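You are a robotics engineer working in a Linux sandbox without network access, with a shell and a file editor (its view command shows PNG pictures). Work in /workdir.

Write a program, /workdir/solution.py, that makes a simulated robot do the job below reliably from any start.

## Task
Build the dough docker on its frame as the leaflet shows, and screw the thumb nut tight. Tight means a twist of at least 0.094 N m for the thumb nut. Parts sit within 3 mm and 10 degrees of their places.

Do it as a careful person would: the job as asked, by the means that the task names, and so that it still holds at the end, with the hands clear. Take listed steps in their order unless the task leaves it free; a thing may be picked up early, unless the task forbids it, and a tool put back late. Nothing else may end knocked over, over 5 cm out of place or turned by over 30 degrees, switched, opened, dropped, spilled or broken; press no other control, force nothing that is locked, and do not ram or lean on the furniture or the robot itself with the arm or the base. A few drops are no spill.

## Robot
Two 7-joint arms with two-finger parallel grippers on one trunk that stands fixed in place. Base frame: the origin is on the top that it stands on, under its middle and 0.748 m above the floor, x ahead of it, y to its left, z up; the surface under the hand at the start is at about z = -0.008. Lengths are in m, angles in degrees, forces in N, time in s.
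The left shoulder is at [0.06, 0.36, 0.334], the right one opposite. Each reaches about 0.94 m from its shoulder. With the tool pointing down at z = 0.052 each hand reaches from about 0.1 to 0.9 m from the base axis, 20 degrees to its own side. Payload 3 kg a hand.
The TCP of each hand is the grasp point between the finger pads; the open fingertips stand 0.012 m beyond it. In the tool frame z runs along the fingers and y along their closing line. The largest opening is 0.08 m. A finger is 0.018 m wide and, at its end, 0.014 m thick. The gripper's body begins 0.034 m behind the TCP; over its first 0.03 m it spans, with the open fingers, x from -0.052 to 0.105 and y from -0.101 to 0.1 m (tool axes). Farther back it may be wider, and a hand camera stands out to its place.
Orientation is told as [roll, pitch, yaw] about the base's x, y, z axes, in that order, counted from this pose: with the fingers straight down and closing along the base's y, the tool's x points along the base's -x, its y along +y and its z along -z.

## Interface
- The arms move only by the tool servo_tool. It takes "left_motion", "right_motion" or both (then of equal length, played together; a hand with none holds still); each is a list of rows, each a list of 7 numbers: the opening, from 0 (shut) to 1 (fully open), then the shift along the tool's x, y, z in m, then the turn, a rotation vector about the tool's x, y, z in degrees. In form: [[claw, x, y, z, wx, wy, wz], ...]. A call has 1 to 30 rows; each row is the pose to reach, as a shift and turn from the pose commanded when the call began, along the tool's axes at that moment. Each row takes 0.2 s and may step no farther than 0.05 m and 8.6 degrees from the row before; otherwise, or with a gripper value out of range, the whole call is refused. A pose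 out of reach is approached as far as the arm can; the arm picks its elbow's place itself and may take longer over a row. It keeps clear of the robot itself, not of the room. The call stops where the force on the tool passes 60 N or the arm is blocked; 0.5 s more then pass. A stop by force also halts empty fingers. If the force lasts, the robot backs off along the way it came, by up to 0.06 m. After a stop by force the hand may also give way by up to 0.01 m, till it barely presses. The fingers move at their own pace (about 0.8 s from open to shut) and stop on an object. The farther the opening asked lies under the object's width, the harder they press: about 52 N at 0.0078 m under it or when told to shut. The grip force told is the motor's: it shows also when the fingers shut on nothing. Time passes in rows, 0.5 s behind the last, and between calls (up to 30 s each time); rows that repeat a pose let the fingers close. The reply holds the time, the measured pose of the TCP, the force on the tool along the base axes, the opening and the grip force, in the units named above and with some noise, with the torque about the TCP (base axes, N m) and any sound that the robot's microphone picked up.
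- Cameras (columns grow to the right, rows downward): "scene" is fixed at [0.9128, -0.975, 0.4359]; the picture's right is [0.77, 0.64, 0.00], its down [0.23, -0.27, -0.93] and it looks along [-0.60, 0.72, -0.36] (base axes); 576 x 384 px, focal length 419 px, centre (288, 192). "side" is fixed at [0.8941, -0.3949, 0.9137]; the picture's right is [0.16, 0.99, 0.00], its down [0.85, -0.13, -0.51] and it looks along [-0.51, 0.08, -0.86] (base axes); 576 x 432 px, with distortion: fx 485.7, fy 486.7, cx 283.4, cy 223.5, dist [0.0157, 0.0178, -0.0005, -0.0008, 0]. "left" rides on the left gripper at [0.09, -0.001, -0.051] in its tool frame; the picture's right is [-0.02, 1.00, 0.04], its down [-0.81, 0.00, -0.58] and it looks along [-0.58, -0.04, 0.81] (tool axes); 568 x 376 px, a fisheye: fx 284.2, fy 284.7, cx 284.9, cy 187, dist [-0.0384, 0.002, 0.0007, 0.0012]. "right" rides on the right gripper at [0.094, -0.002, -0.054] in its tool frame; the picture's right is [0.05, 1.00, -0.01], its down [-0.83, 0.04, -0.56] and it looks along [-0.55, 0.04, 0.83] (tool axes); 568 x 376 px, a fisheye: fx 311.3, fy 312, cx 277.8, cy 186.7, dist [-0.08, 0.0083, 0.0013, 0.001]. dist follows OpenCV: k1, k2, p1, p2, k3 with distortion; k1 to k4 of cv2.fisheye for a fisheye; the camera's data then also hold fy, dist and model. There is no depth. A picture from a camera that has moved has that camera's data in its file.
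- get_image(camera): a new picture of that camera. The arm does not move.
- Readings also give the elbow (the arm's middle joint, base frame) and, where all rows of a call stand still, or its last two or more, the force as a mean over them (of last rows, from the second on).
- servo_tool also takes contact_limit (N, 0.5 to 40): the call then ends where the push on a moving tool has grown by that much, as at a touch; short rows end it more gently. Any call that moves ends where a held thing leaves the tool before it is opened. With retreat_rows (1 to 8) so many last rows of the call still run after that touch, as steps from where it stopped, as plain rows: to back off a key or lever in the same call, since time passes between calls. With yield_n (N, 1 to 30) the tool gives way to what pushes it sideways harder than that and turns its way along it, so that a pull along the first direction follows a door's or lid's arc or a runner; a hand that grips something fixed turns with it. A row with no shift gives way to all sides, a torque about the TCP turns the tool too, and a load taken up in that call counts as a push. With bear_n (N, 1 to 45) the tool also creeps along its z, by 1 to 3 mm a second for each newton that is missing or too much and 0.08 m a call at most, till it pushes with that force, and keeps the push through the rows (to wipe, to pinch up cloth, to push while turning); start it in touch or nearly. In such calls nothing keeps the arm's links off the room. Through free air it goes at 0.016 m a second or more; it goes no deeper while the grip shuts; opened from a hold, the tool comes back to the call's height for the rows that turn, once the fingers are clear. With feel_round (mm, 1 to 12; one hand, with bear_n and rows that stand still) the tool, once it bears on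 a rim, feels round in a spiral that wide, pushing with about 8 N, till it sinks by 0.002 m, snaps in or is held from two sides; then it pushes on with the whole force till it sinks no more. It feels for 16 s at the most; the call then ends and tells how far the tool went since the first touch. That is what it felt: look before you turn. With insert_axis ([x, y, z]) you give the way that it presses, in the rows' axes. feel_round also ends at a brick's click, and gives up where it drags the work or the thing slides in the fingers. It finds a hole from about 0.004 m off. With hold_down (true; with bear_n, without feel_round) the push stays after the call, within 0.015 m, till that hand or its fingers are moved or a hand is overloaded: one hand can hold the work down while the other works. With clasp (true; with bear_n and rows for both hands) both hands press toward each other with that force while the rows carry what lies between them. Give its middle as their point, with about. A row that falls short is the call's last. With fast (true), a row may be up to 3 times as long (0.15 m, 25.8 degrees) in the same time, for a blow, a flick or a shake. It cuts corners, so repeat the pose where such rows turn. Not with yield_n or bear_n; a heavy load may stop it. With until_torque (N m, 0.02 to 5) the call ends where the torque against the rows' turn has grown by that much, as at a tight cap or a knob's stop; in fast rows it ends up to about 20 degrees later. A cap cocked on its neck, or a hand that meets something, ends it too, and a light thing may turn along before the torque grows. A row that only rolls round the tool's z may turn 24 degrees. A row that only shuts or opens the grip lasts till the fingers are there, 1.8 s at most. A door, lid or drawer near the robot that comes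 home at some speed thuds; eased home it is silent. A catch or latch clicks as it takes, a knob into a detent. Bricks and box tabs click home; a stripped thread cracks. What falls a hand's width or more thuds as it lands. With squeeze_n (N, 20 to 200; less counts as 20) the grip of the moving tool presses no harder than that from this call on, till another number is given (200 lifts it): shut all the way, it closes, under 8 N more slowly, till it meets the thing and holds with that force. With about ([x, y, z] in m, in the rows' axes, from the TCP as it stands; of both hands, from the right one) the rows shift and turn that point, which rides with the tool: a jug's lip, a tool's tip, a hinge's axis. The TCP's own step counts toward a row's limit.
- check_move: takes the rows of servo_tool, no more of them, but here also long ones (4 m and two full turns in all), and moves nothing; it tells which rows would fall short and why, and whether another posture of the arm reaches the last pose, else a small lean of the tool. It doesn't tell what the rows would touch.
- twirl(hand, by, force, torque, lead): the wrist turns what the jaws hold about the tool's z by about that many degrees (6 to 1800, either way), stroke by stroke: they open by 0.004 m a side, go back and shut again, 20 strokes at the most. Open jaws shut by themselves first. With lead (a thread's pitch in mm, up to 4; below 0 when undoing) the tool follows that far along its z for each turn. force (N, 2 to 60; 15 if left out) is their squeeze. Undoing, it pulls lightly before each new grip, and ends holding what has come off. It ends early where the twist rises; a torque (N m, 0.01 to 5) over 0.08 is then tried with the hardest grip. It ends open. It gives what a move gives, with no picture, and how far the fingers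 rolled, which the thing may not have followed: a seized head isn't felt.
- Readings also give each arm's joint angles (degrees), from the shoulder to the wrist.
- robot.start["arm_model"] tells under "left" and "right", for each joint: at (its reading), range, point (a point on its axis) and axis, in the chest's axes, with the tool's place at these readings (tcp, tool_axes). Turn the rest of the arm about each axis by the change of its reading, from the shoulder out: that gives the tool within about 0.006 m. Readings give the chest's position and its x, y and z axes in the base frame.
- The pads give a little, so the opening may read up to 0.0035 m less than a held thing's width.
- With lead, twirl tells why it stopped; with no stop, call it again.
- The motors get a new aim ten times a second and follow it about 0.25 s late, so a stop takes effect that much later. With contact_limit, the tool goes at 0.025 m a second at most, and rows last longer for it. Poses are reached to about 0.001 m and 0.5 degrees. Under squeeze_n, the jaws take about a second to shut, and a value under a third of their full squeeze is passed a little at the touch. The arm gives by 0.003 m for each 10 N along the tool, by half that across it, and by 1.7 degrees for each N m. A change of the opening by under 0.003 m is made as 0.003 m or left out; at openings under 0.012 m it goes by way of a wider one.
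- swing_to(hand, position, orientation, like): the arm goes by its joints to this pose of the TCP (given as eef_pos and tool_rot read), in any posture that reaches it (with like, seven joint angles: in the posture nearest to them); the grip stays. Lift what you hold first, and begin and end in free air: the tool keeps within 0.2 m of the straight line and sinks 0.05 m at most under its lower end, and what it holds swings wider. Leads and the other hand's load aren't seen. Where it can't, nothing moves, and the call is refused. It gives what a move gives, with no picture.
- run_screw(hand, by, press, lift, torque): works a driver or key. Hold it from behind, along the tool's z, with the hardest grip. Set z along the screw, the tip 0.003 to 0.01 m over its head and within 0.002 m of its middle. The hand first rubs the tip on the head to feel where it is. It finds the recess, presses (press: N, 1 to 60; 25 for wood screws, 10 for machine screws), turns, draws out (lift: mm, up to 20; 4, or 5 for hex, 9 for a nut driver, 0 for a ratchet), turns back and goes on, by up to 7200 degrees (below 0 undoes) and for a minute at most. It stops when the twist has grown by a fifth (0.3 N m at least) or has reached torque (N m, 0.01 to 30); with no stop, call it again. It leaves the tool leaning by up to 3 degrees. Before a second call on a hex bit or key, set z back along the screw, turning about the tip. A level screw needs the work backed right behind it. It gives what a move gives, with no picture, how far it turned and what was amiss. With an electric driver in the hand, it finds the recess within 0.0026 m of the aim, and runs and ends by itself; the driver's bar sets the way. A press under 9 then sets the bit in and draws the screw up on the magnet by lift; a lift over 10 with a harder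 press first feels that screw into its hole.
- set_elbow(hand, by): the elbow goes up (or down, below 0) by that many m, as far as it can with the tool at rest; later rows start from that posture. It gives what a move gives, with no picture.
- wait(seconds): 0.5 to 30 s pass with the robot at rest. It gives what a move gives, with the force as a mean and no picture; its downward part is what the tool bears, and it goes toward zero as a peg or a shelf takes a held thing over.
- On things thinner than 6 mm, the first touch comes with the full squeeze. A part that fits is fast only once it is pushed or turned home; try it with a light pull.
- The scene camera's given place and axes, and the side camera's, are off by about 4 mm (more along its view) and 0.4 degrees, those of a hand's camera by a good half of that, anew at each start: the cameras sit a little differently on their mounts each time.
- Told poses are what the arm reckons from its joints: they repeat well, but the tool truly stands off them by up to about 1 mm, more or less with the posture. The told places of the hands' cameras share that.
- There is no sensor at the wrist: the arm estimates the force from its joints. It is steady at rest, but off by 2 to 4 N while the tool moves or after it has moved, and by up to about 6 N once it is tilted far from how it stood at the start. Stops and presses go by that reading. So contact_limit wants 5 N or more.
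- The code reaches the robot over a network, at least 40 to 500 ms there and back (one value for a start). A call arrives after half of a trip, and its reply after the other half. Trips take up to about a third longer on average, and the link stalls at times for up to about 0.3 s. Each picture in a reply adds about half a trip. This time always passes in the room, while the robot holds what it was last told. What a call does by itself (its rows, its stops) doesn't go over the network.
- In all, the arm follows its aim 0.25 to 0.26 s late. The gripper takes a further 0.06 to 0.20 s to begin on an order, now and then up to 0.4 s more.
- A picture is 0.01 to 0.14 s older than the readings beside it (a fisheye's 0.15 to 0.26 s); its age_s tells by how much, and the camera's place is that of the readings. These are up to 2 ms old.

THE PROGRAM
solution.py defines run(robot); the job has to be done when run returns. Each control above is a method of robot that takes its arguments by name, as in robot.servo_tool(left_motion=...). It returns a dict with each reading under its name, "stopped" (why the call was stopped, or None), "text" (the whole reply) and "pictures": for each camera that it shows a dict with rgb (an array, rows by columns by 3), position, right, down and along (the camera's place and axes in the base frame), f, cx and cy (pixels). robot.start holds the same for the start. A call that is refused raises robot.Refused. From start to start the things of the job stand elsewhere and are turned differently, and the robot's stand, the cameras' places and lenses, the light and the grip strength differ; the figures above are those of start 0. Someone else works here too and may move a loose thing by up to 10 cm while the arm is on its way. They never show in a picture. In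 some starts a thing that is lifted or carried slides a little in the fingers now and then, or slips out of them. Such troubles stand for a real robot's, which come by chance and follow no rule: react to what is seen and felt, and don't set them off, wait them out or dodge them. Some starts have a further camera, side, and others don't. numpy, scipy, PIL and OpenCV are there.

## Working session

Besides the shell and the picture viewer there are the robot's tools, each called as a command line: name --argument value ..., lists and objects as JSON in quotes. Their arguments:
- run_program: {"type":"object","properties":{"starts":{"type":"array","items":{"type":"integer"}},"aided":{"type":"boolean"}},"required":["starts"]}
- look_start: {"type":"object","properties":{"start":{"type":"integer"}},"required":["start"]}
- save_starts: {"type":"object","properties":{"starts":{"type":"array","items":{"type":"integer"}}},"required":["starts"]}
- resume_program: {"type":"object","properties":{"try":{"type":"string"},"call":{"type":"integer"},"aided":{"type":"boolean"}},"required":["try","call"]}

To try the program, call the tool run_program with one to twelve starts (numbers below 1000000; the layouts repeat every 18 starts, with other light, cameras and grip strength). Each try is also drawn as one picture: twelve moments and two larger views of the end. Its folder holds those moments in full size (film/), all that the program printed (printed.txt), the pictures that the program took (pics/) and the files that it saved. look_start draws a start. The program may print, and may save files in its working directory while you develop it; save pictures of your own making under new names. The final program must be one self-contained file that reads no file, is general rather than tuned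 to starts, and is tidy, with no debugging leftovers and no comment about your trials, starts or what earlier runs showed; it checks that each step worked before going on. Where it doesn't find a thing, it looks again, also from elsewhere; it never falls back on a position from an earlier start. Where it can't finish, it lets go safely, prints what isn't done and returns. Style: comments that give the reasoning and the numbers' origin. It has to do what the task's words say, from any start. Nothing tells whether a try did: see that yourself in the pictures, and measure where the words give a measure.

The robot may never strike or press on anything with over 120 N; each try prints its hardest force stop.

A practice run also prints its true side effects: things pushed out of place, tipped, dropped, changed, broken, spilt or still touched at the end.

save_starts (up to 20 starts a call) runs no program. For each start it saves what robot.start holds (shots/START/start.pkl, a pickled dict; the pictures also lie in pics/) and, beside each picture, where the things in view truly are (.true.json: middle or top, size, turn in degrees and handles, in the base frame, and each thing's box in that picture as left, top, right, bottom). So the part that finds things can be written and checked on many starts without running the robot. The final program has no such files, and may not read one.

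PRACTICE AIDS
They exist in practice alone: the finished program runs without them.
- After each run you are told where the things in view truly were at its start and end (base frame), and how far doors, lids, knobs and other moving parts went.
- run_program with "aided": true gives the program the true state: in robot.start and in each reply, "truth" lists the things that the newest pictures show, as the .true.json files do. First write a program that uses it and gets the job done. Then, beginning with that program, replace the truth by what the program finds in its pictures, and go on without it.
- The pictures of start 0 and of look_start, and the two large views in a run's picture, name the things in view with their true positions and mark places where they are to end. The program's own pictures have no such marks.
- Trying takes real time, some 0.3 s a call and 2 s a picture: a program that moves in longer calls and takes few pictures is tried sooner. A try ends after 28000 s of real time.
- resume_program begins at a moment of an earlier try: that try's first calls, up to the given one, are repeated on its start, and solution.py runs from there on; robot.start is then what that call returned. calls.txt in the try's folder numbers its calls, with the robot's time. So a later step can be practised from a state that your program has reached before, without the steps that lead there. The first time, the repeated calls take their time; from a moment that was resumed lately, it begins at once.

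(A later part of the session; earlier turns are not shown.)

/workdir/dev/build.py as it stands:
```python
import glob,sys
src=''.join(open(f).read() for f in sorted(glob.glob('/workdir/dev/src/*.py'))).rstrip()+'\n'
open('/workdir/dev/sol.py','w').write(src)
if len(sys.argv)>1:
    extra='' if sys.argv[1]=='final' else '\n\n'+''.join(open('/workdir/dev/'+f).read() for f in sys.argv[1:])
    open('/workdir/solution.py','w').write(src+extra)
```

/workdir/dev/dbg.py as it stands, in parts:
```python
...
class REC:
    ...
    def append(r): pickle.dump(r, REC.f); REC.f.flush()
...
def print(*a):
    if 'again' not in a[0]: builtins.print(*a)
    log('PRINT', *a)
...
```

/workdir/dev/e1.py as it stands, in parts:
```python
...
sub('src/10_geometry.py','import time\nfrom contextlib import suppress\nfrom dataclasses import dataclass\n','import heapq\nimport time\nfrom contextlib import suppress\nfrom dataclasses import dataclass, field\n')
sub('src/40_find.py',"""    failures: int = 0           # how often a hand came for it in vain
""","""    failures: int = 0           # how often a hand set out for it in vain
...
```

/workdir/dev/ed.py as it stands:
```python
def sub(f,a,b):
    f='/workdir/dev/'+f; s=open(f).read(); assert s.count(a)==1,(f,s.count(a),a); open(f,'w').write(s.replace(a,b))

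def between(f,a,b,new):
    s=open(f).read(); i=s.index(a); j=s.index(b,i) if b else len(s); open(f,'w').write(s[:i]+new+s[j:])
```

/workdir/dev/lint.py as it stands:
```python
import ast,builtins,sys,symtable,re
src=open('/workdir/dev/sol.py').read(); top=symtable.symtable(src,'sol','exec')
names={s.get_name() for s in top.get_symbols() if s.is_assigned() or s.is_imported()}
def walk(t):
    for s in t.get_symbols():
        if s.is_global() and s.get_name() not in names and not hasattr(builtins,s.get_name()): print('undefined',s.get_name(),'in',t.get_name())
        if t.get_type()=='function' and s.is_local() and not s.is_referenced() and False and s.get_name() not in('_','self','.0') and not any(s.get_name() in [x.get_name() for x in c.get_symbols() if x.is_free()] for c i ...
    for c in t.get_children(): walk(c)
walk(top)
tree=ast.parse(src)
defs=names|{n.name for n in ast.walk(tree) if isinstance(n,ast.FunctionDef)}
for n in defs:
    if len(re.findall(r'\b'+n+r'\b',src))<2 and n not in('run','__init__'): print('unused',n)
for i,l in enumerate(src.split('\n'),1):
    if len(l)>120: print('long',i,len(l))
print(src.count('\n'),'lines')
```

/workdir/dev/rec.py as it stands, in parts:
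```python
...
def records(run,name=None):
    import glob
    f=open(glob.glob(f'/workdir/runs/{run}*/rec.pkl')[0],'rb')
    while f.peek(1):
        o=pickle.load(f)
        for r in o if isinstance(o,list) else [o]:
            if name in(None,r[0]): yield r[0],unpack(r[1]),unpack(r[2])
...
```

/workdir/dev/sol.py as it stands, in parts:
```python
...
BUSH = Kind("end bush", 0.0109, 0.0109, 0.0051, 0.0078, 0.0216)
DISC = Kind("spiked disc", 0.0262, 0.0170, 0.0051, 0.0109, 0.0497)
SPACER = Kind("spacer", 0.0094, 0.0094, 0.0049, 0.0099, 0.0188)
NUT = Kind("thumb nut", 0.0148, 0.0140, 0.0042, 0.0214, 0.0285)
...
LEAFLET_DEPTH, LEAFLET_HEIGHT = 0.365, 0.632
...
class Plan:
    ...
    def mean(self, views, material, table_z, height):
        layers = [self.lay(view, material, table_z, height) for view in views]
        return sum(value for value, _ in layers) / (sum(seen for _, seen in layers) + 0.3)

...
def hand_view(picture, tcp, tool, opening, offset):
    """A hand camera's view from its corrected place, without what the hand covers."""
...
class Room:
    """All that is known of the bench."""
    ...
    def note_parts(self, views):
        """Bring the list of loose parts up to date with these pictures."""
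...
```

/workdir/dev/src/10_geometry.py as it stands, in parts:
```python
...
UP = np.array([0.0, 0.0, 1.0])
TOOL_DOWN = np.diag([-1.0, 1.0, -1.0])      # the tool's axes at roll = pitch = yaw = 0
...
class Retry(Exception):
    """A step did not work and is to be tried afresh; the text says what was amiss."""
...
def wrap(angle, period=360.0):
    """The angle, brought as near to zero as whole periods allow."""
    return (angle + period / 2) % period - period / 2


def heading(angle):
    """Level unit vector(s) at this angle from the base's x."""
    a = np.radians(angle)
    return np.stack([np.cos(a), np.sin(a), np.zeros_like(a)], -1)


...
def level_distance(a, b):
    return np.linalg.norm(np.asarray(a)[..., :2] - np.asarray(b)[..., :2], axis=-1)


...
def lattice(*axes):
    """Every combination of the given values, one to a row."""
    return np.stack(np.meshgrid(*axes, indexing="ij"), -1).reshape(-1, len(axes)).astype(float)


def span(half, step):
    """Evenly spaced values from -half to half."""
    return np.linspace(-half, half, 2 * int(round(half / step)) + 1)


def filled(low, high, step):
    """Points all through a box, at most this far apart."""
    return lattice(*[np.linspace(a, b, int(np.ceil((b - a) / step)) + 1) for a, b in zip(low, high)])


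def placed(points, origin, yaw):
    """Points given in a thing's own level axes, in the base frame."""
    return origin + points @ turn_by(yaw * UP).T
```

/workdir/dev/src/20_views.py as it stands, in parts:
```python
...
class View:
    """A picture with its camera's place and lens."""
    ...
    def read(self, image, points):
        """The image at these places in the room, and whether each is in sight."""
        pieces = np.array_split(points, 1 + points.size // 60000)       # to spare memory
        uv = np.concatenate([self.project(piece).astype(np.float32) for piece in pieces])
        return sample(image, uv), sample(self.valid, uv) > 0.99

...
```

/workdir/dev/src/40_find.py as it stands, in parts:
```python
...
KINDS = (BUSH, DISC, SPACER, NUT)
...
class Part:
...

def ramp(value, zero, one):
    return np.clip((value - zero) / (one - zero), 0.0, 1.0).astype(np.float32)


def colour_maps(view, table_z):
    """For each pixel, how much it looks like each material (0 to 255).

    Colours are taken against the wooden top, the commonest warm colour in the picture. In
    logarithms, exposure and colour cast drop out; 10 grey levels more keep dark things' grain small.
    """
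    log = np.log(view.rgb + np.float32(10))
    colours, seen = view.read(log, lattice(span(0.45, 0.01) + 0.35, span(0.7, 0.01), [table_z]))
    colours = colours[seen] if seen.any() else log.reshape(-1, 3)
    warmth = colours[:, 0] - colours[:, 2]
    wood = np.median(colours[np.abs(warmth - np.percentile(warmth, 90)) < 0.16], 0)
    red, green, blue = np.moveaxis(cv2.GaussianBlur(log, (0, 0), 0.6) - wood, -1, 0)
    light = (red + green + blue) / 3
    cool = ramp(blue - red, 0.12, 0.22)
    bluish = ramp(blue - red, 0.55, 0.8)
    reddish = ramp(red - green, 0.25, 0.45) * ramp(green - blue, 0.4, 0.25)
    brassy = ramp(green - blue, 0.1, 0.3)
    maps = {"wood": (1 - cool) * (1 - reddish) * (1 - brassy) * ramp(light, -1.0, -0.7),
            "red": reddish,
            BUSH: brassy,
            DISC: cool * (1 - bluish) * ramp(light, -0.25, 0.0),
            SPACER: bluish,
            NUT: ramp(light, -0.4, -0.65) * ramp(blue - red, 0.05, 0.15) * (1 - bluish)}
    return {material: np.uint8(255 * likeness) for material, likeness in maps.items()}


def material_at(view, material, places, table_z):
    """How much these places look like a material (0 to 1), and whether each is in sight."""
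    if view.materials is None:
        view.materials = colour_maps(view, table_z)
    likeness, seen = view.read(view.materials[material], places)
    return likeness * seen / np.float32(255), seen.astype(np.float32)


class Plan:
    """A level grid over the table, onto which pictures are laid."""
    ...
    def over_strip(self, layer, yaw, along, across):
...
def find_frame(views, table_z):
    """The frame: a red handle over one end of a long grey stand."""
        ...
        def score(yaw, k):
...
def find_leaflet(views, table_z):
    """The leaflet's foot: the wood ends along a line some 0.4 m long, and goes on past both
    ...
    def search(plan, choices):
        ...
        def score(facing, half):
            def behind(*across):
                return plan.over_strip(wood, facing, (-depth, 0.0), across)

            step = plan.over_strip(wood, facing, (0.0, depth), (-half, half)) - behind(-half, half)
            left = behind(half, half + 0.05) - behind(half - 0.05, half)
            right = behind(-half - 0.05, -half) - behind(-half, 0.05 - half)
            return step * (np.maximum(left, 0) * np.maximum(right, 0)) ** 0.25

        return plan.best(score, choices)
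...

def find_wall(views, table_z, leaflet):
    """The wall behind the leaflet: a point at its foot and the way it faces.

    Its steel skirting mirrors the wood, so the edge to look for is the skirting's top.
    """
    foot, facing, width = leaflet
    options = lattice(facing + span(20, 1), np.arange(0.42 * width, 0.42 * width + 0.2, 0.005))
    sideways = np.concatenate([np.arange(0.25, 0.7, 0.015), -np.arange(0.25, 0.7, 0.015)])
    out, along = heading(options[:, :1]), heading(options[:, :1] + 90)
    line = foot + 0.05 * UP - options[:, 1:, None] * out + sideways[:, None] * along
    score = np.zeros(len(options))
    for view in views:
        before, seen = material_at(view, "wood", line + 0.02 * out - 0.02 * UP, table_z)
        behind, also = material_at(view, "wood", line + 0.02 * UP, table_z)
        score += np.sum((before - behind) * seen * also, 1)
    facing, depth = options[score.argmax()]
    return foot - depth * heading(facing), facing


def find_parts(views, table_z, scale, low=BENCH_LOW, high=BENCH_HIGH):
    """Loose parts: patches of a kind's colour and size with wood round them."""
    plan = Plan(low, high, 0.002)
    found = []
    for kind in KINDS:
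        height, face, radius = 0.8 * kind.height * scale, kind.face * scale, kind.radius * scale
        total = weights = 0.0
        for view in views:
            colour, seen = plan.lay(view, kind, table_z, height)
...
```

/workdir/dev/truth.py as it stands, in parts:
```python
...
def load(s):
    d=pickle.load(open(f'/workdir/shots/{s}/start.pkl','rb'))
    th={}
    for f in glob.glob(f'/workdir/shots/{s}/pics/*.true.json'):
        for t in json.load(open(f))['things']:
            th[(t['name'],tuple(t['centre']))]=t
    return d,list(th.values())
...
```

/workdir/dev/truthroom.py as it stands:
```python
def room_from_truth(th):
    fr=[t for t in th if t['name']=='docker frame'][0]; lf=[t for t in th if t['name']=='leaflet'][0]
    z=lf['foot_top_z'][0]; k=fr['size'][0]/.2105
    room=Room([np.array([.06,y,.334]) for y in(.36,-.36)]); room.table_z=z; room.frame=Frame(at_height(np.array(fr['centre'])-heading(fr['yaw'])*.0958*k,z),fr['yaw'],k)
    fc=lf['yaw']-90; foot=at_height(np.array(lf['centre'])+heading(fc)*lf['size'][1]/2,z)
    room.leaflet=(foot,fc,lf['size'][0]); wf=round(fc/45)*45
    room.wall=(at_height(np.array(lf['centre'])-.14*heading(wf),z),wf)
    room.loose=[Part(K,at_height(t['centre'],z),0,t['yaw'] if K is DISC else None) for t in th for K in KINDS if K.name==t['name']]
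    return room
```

View /workdir/view/a.png

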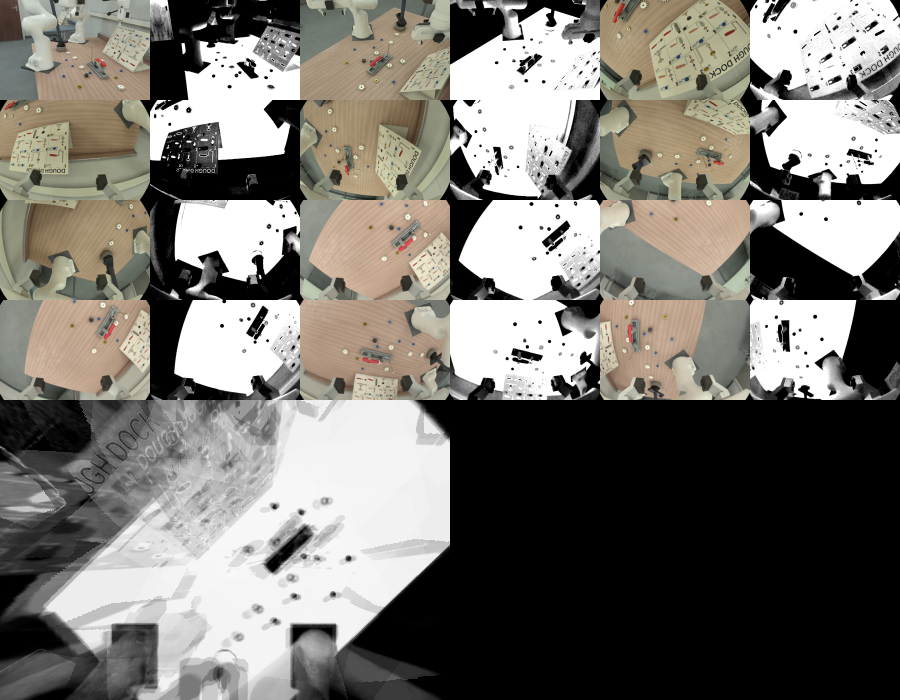

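```bash
cd /workdir/dev; cat > surveys.py <<'EOF'
from rec import *; from truth import load; import glob,json,os
exec(open('truthroom.py').read())
def runs():
    out={}
    for d in sorted(glob.glob('../runs/0*_start*')):
        n=int(d.split('/')[-1][:3])
        if n>=14 and n not in(26,27): out[int(d.split('start')[1])]=d
    return out
def pic(f):
    p=json.load(open(f[:-4]+'.json')); p['rgb']=np.ascontiguousarray(cv2.imread(f)[:,:,::-1]); return p
def survey(d):
    out=[]; hands=0
    for f in sorted(glob.glob(d+'/pics/0[0-4]?_*.png')):
        n,cam=os.path.basename(f)[:-4].split('_')
        if n=='000' or hands==10: continue
        p=pic(f); v=View(p)
        if cam in('left','right'):
            q=View(pic(d+'/pics/000_%s.png'%cam)); tool=v.axes.T@q.axes@TOOL_DOWN
            v=hand_view(p,v.position-tool@[.092,0,-.052],tool,.08,np.zeros(3)); hands+=1
        v.cam=cam; out.append(v)
    return out
_R={}
def room_of(s):
    s%=18
    if s not in _R: _R[s]=room_from_truth(list({(t['name'],tuple(t['centre'])):t for k in (s,s+18,200+(s-200)%18) for t in load(k)[1]}.values()))
    return _R[s]
EOF
cat > t_col.py <<'EOF'
from surveys import *
np.set_printoptions(precision=2)
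rows={}
for s,d in runs().items():
    room=room_of(s); fr=room.frame; foot,fc,w=room.leaflet
    P={}
    g=placed(lattice(.09+span(.4,.013),span(.22,.013),[0]),fr.foot,fr.yaw)
    P['wood']=g[(cdist(g,[p.place for p in room.loose]).min(1)>.05)&(np.abs((g-fr.foot)@heading(fr.yaw+90))>.09)&(g[:,0]>.2)]
    up,ac=filled((.05,-.45),(.6,.45),.03).T
    P['leaf']=placed(w*np.stack([-LEAFLET_DEPTH*up,ac,LEAFLET_HEIGHT*up],1),foot,fc)
    P['disc']=np.vstack([p.place+.0105*UP+.011*heading(np.arange(0,360,30)) for p in room.loose if p.kind is DISC])
    P['stand']=placed(filled((0,-.02,.012),(.07,.02,.012),.005),fr.foot,fr.yaw)
    P['wall']=placed(np.vstack([filled((0,a,.07),(0,a+.3,.15),.02) for a in(.35,-.65)]),*room.wall)
    R=[]
    for v in survey(d):
        log=np.log(v.rgb+np.float32(10)); c,seen=v.read(log,lattice(span(.45,.01)+.35,span(.7,.01),[-.005])); c=c[seen]; wm=c[:,0]-c[:,2]
        wood=np.median(c[np.abs(wm-np.percentile(wm,90))<.16],0); rel=cv2.GaussianBlur(log,(0,0),.6)-wood; r={'cam':v.cam,'ref':wood}
        for k,p in P.items():
            c,seen=v.read(rel,p); c=c[seen]
            r[k]=np.stack([c[:,2]-c[:,0],c[:,1]-c[:,0],c.mean(1)],1).astype(np.float16)
        R.append(r)
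    rows[s]=R
pickle.dump(rows,open('/tmp/col.pkl','wb'))
T={s:{k:np.median(np.vstack([r[k] for r in R]).astype(float),0) for k in P} for s,R in rows.items() if len(R)>5}
print(len(T))
order=sorted(T,key=lambda s:T[s]['leaf'][0])
for s in order[:9]+order[15::20]: print(s,*['%s%s'%(k,T[s][k]) for k in P])
EOF
timeout 570 python3 t_col.py
```

```text
83
411 wood[-0.   -0.    0.01] leaf[0.13 0.11 0.18] disc[0.17 0.12 0.37] stand[ 0.24  0.16 -0.31] wall[0.18 0.13 0.03]
158 wood[0.   0.   0.02] leaf[0.19 0.14 0.31] disc[0.21 0.15 0.43] stand[ 0.29  0.17 -0.28] wall[0.24 0.15 0.22]
406 wood[0.   0.   0.02] leaf[0.2  0.13 0.1 ] disc[0.23 0.14 0.19] stand[ 0.31  0.17 -0.43] wall[ 0.24  0.12 -0.06]
145 wood[0.   0.   0.03] leaf[0.2  0.12 0.08] disc[0.22 0.12 0.12] stand[ 0.28  0.13 -0.31] wall[ 0.21  0.11 -0.08]
134 wood[0.   0.   0.02] leaf[0.21 0.12 0.15] disc[0.21 0.13 0.3 ] stand[ 0.31  0.17 -0.37] wall[ 0.23  0.11 -0.06]
148 wood[0.   0.   0.02] leaf[0.21 0.12 0.14] disc[0.25 0.14 0.18] stand[ 0.32  0.16 -0.34] wall[0.26 0.14 0.08]
401 wood[0.   0.   0.03] leaf[0.22 0.12 0.33] disc[0.22 0.11 0.38] stand[ 0.33  0.15 -0.28] wall[0.25 0.12 0.05]
404 wood[0.   0.   0.01] leaf[0.22 0.13 0.43] disc[0.23 0.13 0.51] stand[ 0.31  0.16 -0.23] wall[0.25 0.13 0.21]
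412 wood[0.01 0.   0.03] leaf[0.23 0.09 0.2 ] disc[0.23 0.1  0.22] stand[ 0.28  0.13 -0.36] wall[ 0.23  0.09 -0.14]
136 wood[0.   0.   0.01] leaf[0.25 0.13 0.18] disc[0.28 0.14 0.14] stand[ 0.33  0.17 -0.47] wall[ 0.27  0.14 -0.04]
303 wood[-0. -0. -0.] leaf[0.32 0.2  0.05] disc[0.34 0.22 0.29] stand[ 0.42  0.25 -0.41] wall[0.35 0.22 0.06]
113 wood[-0.  0. -0.] leaf[0.37 0.24 0.46] disc[0.39 0.25 0.39] stand[ 0.45  0.27 -0.18] wall[0.41 0.24 0.16]
185 wood[0.01 0.   0.01] leaf[0.47 0.12 0.29] disc[0.51 0.14 0.44] stand[ 0.6   0.17 -0.28] wall[0.53 0.14 0.05]
```

```bash
cd /workdir/dev; cat > t_col2.py <<'EOF'
import pickle,numpy as np
np.set_printoptions(precision=2,suppress=True,linewidth=200)
rows={s:R for s,R in pickle.load(open('/tmp/col.pkl','rb')).items() if len(R)>5}
for name,w in (('b-r',[1,0,0]),('g-r',[0,1,0]),('sum',[1,1,0]),('b+2g',[1,2,0]),('sum+.2L',[1,1,.2])):
    T=[]
    for s,R in rows.items():
        f=lambda k:np.vstack([r[k] for r in R if r['cam'] in('left','right')]).astype(float)@w
        wd=f('wood'); T.append([s,*np.percentile(wd,[84,95]),np.percentile(f('leaf'),30),np.median(f('leaf')),np.median(f('disc'))])
    T=np.array(T); print(name,'wood p84',np.percentile(T[:,1],[50,90,100]),'p95',np.percentile(T[:,2],[50,90,100]),'leaf',np.sort(T[:,4])[[0,1,2,8,40]],'disc',np.sort(T[:,5])[[0,1,2]],'min ratio',np.sort(T[:,4]/T[:,1])[:3])
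    if name=='sum':
        o=T[T[:,4].argsort()]; print(np.array([c.mean(0)[1:] for c in np.array_split(o,6)])); print(o[0])
EOF
python3 t_col2.py
```

```text
b-r wood p84 [0.04 0.07 0.11] p95 [0.07 0.31 0.45] leaf [0.13 0.19 0.2  0.23 0.33] disc [0.18 0.21 0.21] min ratio [3.9  4.1  4.37]
g-r wood p84 [0.01 0.02 0.03] p95 [0.03 0.12 0.22] leaf [0.04 0.05 0.05 0.08 0.12] disc [0.05 0.06 0.07] min ratio [3.57 4.19 4.82]
sum wood p84 [0.05 0.08 0.14] p95 [0.1  0.45 0.6 ] leaf [0.24 0.32 0.32 0.34 0.47] disc [0.3  0.32 0.33] min ratio [4.39 4.43 4.47]
[[0.05 0.14 0.3  0.32 0.36]
 [0.05 0.12 0.35 0.37 0.4 ]
 [0.05 0.14 0.42 0.44 0.47]
 [0.05 0.14 0.47 0.49 0.51]
 [0.07 0.17 0.51 0.55 0.57]
 [0.08 0.32 0.58 0.62 0.64]]
[411.     0.03   0.08   0.22   0.24   0.3 ]
b+2g wood p84 [0.07 0.1  0.16] p95 [0.12 0.59 0.8 ] leaf [0.35 0.37 0.39 0.42 0.59] disc [0.4  0.42 0.43] min ratio [4.48 4.68 4.79]
sum+.2L wood p84 [0.07 0.1  0.17] p95 [0.12 0.47 0.69] leaf [0.28 0.33 0.34 0.36 0.52] disc [0.35 0.37 0.37] min ratio [3.55 3.87 4.09]
```

```bash
cd /workdir/dev; cat > t_col3.py <<'EOF'
from surveys import *
np.set_printoptions(precision=2)
PALE=np.array([-2,1,1],np.float32)
def rel(v):
    log=np.log(v.rgb+np.float32(10)); c,seen=v.read(log,lattice(span(.45,.01)+.35,span(.7,.01),[-.005])); c=c[seen]; p=c@PALE; m=np.percentile(p,10)
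    for w in(.16,.12): wood=np.median(c[np.abs(p-m)<w],0); m=wood@PALE
    r=cv2.GaussianBlur(log,(0,0),.6)-wood; p=r@PALE; sel=(p>.15)&(r.mean(-1)>-.7)
    return r,np.percentile(p[sel],[50,75])
T={}
for s,d in runs().items():
    room=room_of(s); fr=room.frame; P={}
    for K,r in((DISC,.011),(BUSH,.008),(SPACER,.007),(NUT,.008)): P[K.name[-4:]]=np.vstack([p.place+K.height*UP+r*heading(np.arange(0,360,30)) for p in room.loose if p.kind is K])
    P['red']=placed(filled((.1,-.003,.095),(.14,.003,.095),.003),fr.foot,fr.yaw)
    vs=survey(d); G=[]; C={k:[] for k in P}
    if len(vs)<6: continue
    for v in vs:
        r,g=rel(v); G.append(g)
        if v.fisheye:
            for k,p in P.items(): c,seen=v.read(r,p); C[k].append(c[seen])
    near=[rel(View(pic(f)))[1] for f in sorted(glob.glob(d+'/pics/*t.png'))[18::9][:8]] or G
    C={k:np.vstack(c) for k,c in C.items()}; q=lambda k,w,p=70:np.percentile(C[k]@w,p)
    dp=q('disc',PALE,60)
    T[s]=dict(disc=dp,g50lo=min(g[0] for g in G)/dp,g50hi=max(g[0] for g in G)/dp,g50=np.median(G,0)[0]/dp,n50lo=min(g[0] for g in near)/dp,n50hi=max(g[0] for g in near)/dp,n75lo=min(g[1] for g in near)/dp,g75hi=max(g[1] for g in G)/dp,
      spacer_br=q('acer',[-1,0,1]),nut_br=q(' nut',[-1,0,1],50),nut_pale=q(' nut',PALE,50)/dp,nut_L=q(' nut',[1/3]*3,50),disc_L=q('disc',[1/3]*3,60),disc_br=q('disc',[-1,0,1],60),bush_gb=q('bush',[0,1,-1]),bush_rg=q('bush',[1,-1,0],50),red_rg=q('red',[1,-1,0],50),red_gb=q('red',[0,1,-1],50))
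for k in T[411]: print(k,np.percentile([t[k] for t in T.values()],[0,5,50,95,100]),'411: %.2f'%T[411][k])
EOF
timeout 570 python3 t_col3.py
```

```text
disc [0.32 0.35 0.5  0.66 0.73] 411: 0.32
g50lo [0.77 0.81 0.9  0.99 1.02] 411: 0.80
g50hi [1.1  1.17 1.31 1.48 1.6 ] 411: 1.36
g50 [0.96 1.01 1.07 1.19 1.28] 411: 1.18
n50lo [0.33 0.65 0.91 1.07 1.3 ] 411: 1.30
n50hi [0.86 0.98 1.1  1.35 2.63] 411: 1.51
n75lo [0.77 0.86 1.02 1.23 1.58] 411: 1.58
g75hi [1.24 1.28 1.43 1.65 1.86] 411: 1.51
spacer_br [0.46 0.73 0.95 1.17 1.24] 411: 0.73
nut_br [0.13 0.2  0.31 0.45 0.53] 411: 0.17
nut_pale [0.43 0.57 0.9  1.06 1.12] 411: 0.91
nut_L [-1.09 -0.87 -0.69 -0.43 -0.23] 411: -0.58
disc_L [0.13 0.17 0.38 0.54 0.58] 411: 0.39
disc_br [0.19 0.23 0.35 0.49 0.56] 411: 0.19
bush_gb [0.27 0.34 0.49 0.71 0.82] 411: 0.61
bush_rg [-0.05 -0.03  0.02  0.1   0.12] 411: 0.01
red_rg [0.48 0.51 0.68 0.85 0.91] 411: 0.74
red_gb [-0.53 -0.39 -0.13  0.19  0.45] 411: -0.13
```

```bash
cd /workdir/dev; python3 - <<'EOF'
from ed import *
sub('src/40_find.py','''    warmth = colours[:, 0] - colours[:, 2]
    wood = np.median(colours[np.abs(warmth - np.percentile(warmth, 90)) < 0.16], 0)
''','''    warmth = colours @ [2, -1, -1]
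    usual = np.median(warmth[np.abs(warmth - np.percentile(warmth, 90, method="nearest")) < 0.16])
    wood = np.median(colours[np.abs(warmth - usual) < 0.12], 0)
''')
sub('src/40_find.py','''    cool = ramp(blue - red, 0.12, 0.22)
''','''    # Grain and sheen take the wood some 0.1 toward grey; paper and steel lie 0.25 to 0.7 from it.
    cool = ramp(green + blue - 2 * red, 0.13, 0.23)
''')
EOF
python3 build.py; cat > t_sv.py <<'EOF'
from surveys import *; import sol,sys
np.set_printoptions(precision=2)
if sys.argv[1]=='old': exec(open('src_bak7/40_find.py').read().split('def ramp')[1].split('def material_at')[0].join(['def ramp','']),vars(sol))
S=[]; _b=Plan.best
def b(s,f,c): r=_b(s,f,c); S.append(r[0]); return r
Plan.best=b
src=open('src/40_find.py').read(); w=src[src.index('def find_wall'):src.index('def find_parts')].replace('    facing, depth = options','    WS.append(score.max())\n    facing, depth = options'); sol.WS=[]; exec(w,vars(sol))
T={}
for s,d in runs().items():
    vs=survey(d); room=room_of(s); true=list(room.loose)
    if len(vs)<9: continue
    try: fr=find_frame(vs,-.005); fs=S[-1]; lf=find_leaflet(vs,-.005); ls=S[-1]; wl=sol.find_wall(vs,-.005,lf)
    except Retry as e: print(s,e); continue
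    pl=Plan(lf[0]-.32,lf[0]+.32,.003); wd=pl.mean(vs,'wood',-.005,0.); h=lf[2]/2; at=lambda al,ac:pl.over_strip(wd,lf[1],al,ac)[107,107]; D=(-.009,0)
    ends=[at(D,(h,h+.05))-at(D,(h-.05,h)),at(D,(-h-.05,-h))-at(D,(-h,.05-h))]
    room.loose=[]; room.note_parts(vs)
    m=lambda a,bs:any(a.kind is b.kind and level_distance(a.place,b.place)<.02 for b in bs)
    T[s]=dict(fscore=fs,ferr=1e3*level_distance(fr.foot,room.frame.foot),lscore=ls,lerr=1e3*level_distance(lf[0],room.leaflet[0]),end=min(ends),wscore=sol.WS[-1],werr=1e3*(wl[0]-room.wall[0])@heading(room.wall[1]),wang=wrap(wl[1]-room.wall[1]),missed=sum(not m(p,room.loose) for p in true),ghosts=sum(not m(p,true) for p in room.loose))
pickle.dump(T,open('/tmp/sv_%s.pkl'%sys.argv[1],'wb'))
for k in T[411]: v=[t[k] for s,t in T.items() if s!=411]; print(k,np.percentile(v,[0,5,50,95,100]),'mean %.2f 411: %.2f'%(np.mean(v),T[411][k]))
EOF
export OMP_NUM_THREADS=1; python3 t_sv.py old > /tmp/a.txt 2>&1 & python3 t_sv.py new > /tmp/b.txt 2>&1; wait; cat /tmp/a.txt; echo; cat /tmp/b.txt
```

```text
Still running in the background as job /tmp/bash_jobs.1000/6b0f9bb90c58 (pid 13050).
```

```bash
cat /tmp/a.txt; echo; cat /tmp/b.txt
```

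```text
fscore [0.33 0.45 0.63 0.72 0.75] mean 0.61 411: 0.62
ferr [0.14 0.5  2.18 5.6  7.54] mean 2.47 411: 3.64
lscore [0.24 0.34 0.52 0.64 0.68] mean 0.51 411: 0.22
lerr [0.47 1.27 3.36 7.4  9.46] mean 3.77 411: 684.93
end [0.33 0.5  0.7  0.79 0.88] mean 0.68 411: 0.13
wscore [122.82 169.27 207.14 270.82 310.75] mean 211.92 411: 41.32
werr [-63.51 -55.78 -13.77  14.36  17.87] mean -14.78 411: 1051.88
wang [-7. -6. -1.  6.  6.] mean -0.85 411: -159.00
missed [0. 0. 0. 1. 2.] mean 0.27 411: 2.00
ghosts [0. 0. 0. 2. 2.] mean 0.27 411: 0.00

fscore [0.33 0.44 0.62 0.71 0.74] mean 0.60 411: 0.65
ferr [0.14 0.51 2.32 5.5  7.54] mean 2.47 411: 4.97
lscore [0.35 0.38 0.54 0.64 0.68] mean 0.53 411: 0.32
lerr [0.47 1.23 3.06 7.16 8.71] mean 3.52 411: 4.40
end [0.41 0.54 0.71 0.8  0.84] mean 0.69 411: 0.50
wscore [122.37 168.61 207.29 270.59 306.86] mean 210.34 411: 183.86
werr [-63.51 -49.11 -10.32  13.94  17.87] mean -12.90 411: -18.02
wang [-7. -6. -1.  6.  6.] mean -0.85 411: -1.00
missed [0. 0. 0. 1. 2.] mean 0.25 411: 2.00
ghosts [0. 0. 0. 1. 2.] mean 0.26 411: 0.00
```

```bash
cd /workdir/dev; python3 - <<'EOF'
from ed import *
sub('src/40_find.py','''            return step * (np.maximum(left, 0) * np.maximum(right, 0)) ** 0.25
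''','''            has_ends = ramp(np.minimum(left, right), 0.1, 0.25)     # which the table's edge has not
            return step * has_ends * np.abs(left * right) ** 0.25
''')
sub('src/40_find.py','''    facing, depth = options[score.argmax()]
''','''    if score.max() < 0.1 * len(views) * len(sideways):      # a picture shows about a third of that line
        raise Retry("the wall was not seen behind the leaflet")
    facing, depth = options[score.argmax()]
''')
EOF
python3 build.py; cat > t_np.py <<'EOF'
from rec import *; import sol,glob,collections
new=sol.colour_maps; ns=dict(vars(sol)); exec(open('src_bak7/40_find.py').read().split('def ramp')[1].split('def material_at')[0].join(['def ramp','']),ns); old=ns['colour_maps']
C=collections.Counter()
for d in sorted(glob.glob('../runs/03[034]_*')):
    for i,(n,a,r) in enumerate(records(d.split('/')[-1],'note_parts')):
        if i%3!=1 or len(a[0])>1: continue
        v=a[0][0]; room=Room([np.array([.06,y,.334]) for y in(.36,-.36)]); room.frame=a[1]; room.stacked=a[3]; room.table_z,room.leaflet,room.wall=r
        true=[Part(K,np.array(t['centre'])) for t in v.truth for K in KINDS if K.name==t['name'] and t['centre'][2]<room.table_z+.02]
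        for name,f in(('old',old),('new',new)):
            sol.colour_maps=f; v.materials=None; room.loose=[]; room.note_parts([v])
            for p in room.loose: C[name,p.kind.name[-4:],any(p.kind is q.kind and level_distance(p.place,q.place)<.02 for q in true)]+=1
for k in('bush','disc','acer',' nut'): print(k,[(n,C[n,k,True],C[n,k,False]) for n in('old','new')])
EOF
export OMP_NUM_THREADS=1; python3 t_np.py > /tmp/a.txt 2>&1 & python3 t_sv.py new > /tmp/b.txt 2>&1; wait; tail -5 /tmp/a.txt; grep -v "^f\|^end\|wang" /tmp/b.txt
```

```text
Still running in the background as job /tmp/bash_jobs.1000/09bfdcbce7c0 (pid 13241).
```

```bash
tail -5 /tmp/a.txt; grep -v "^f\|^end\|wang" /tmp/b.txt
```

```text
bush [('old', 177, 1), ('new', 177, 2)]
disc [('old', 557, 17), ('new', 559, 27)]
acer [('old', 416, 5), ('new', 416, 5)]
 nut [('old', 137, 3), ('new', 135, 2)]
lscore [0.35 0.38 0.54 0.64 0.68] mean 0.53 411: 0.32
lerr [0.47 1.23 3.06 7.16 8.71] mean 3.52 411: 4.40
wscore [122.37 168.61 207.29 270.59 306.86] mean 210.34 411: 183.86
werr [-63.51 -49.11 -10.32  13.94  17.87] mean -12.90 411: -18.02
missed [0. 0. 0. 1. 2.] mean 0.25 411: 2.00
ghosts [0. 0. 0. 1. 2.] mean 0.26 411: 0.00
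```

```bash
cd /workdir/dev; python3 build.py final; python3 lint.py; cp -r src src_bak8
```

```text
1772 lines
```

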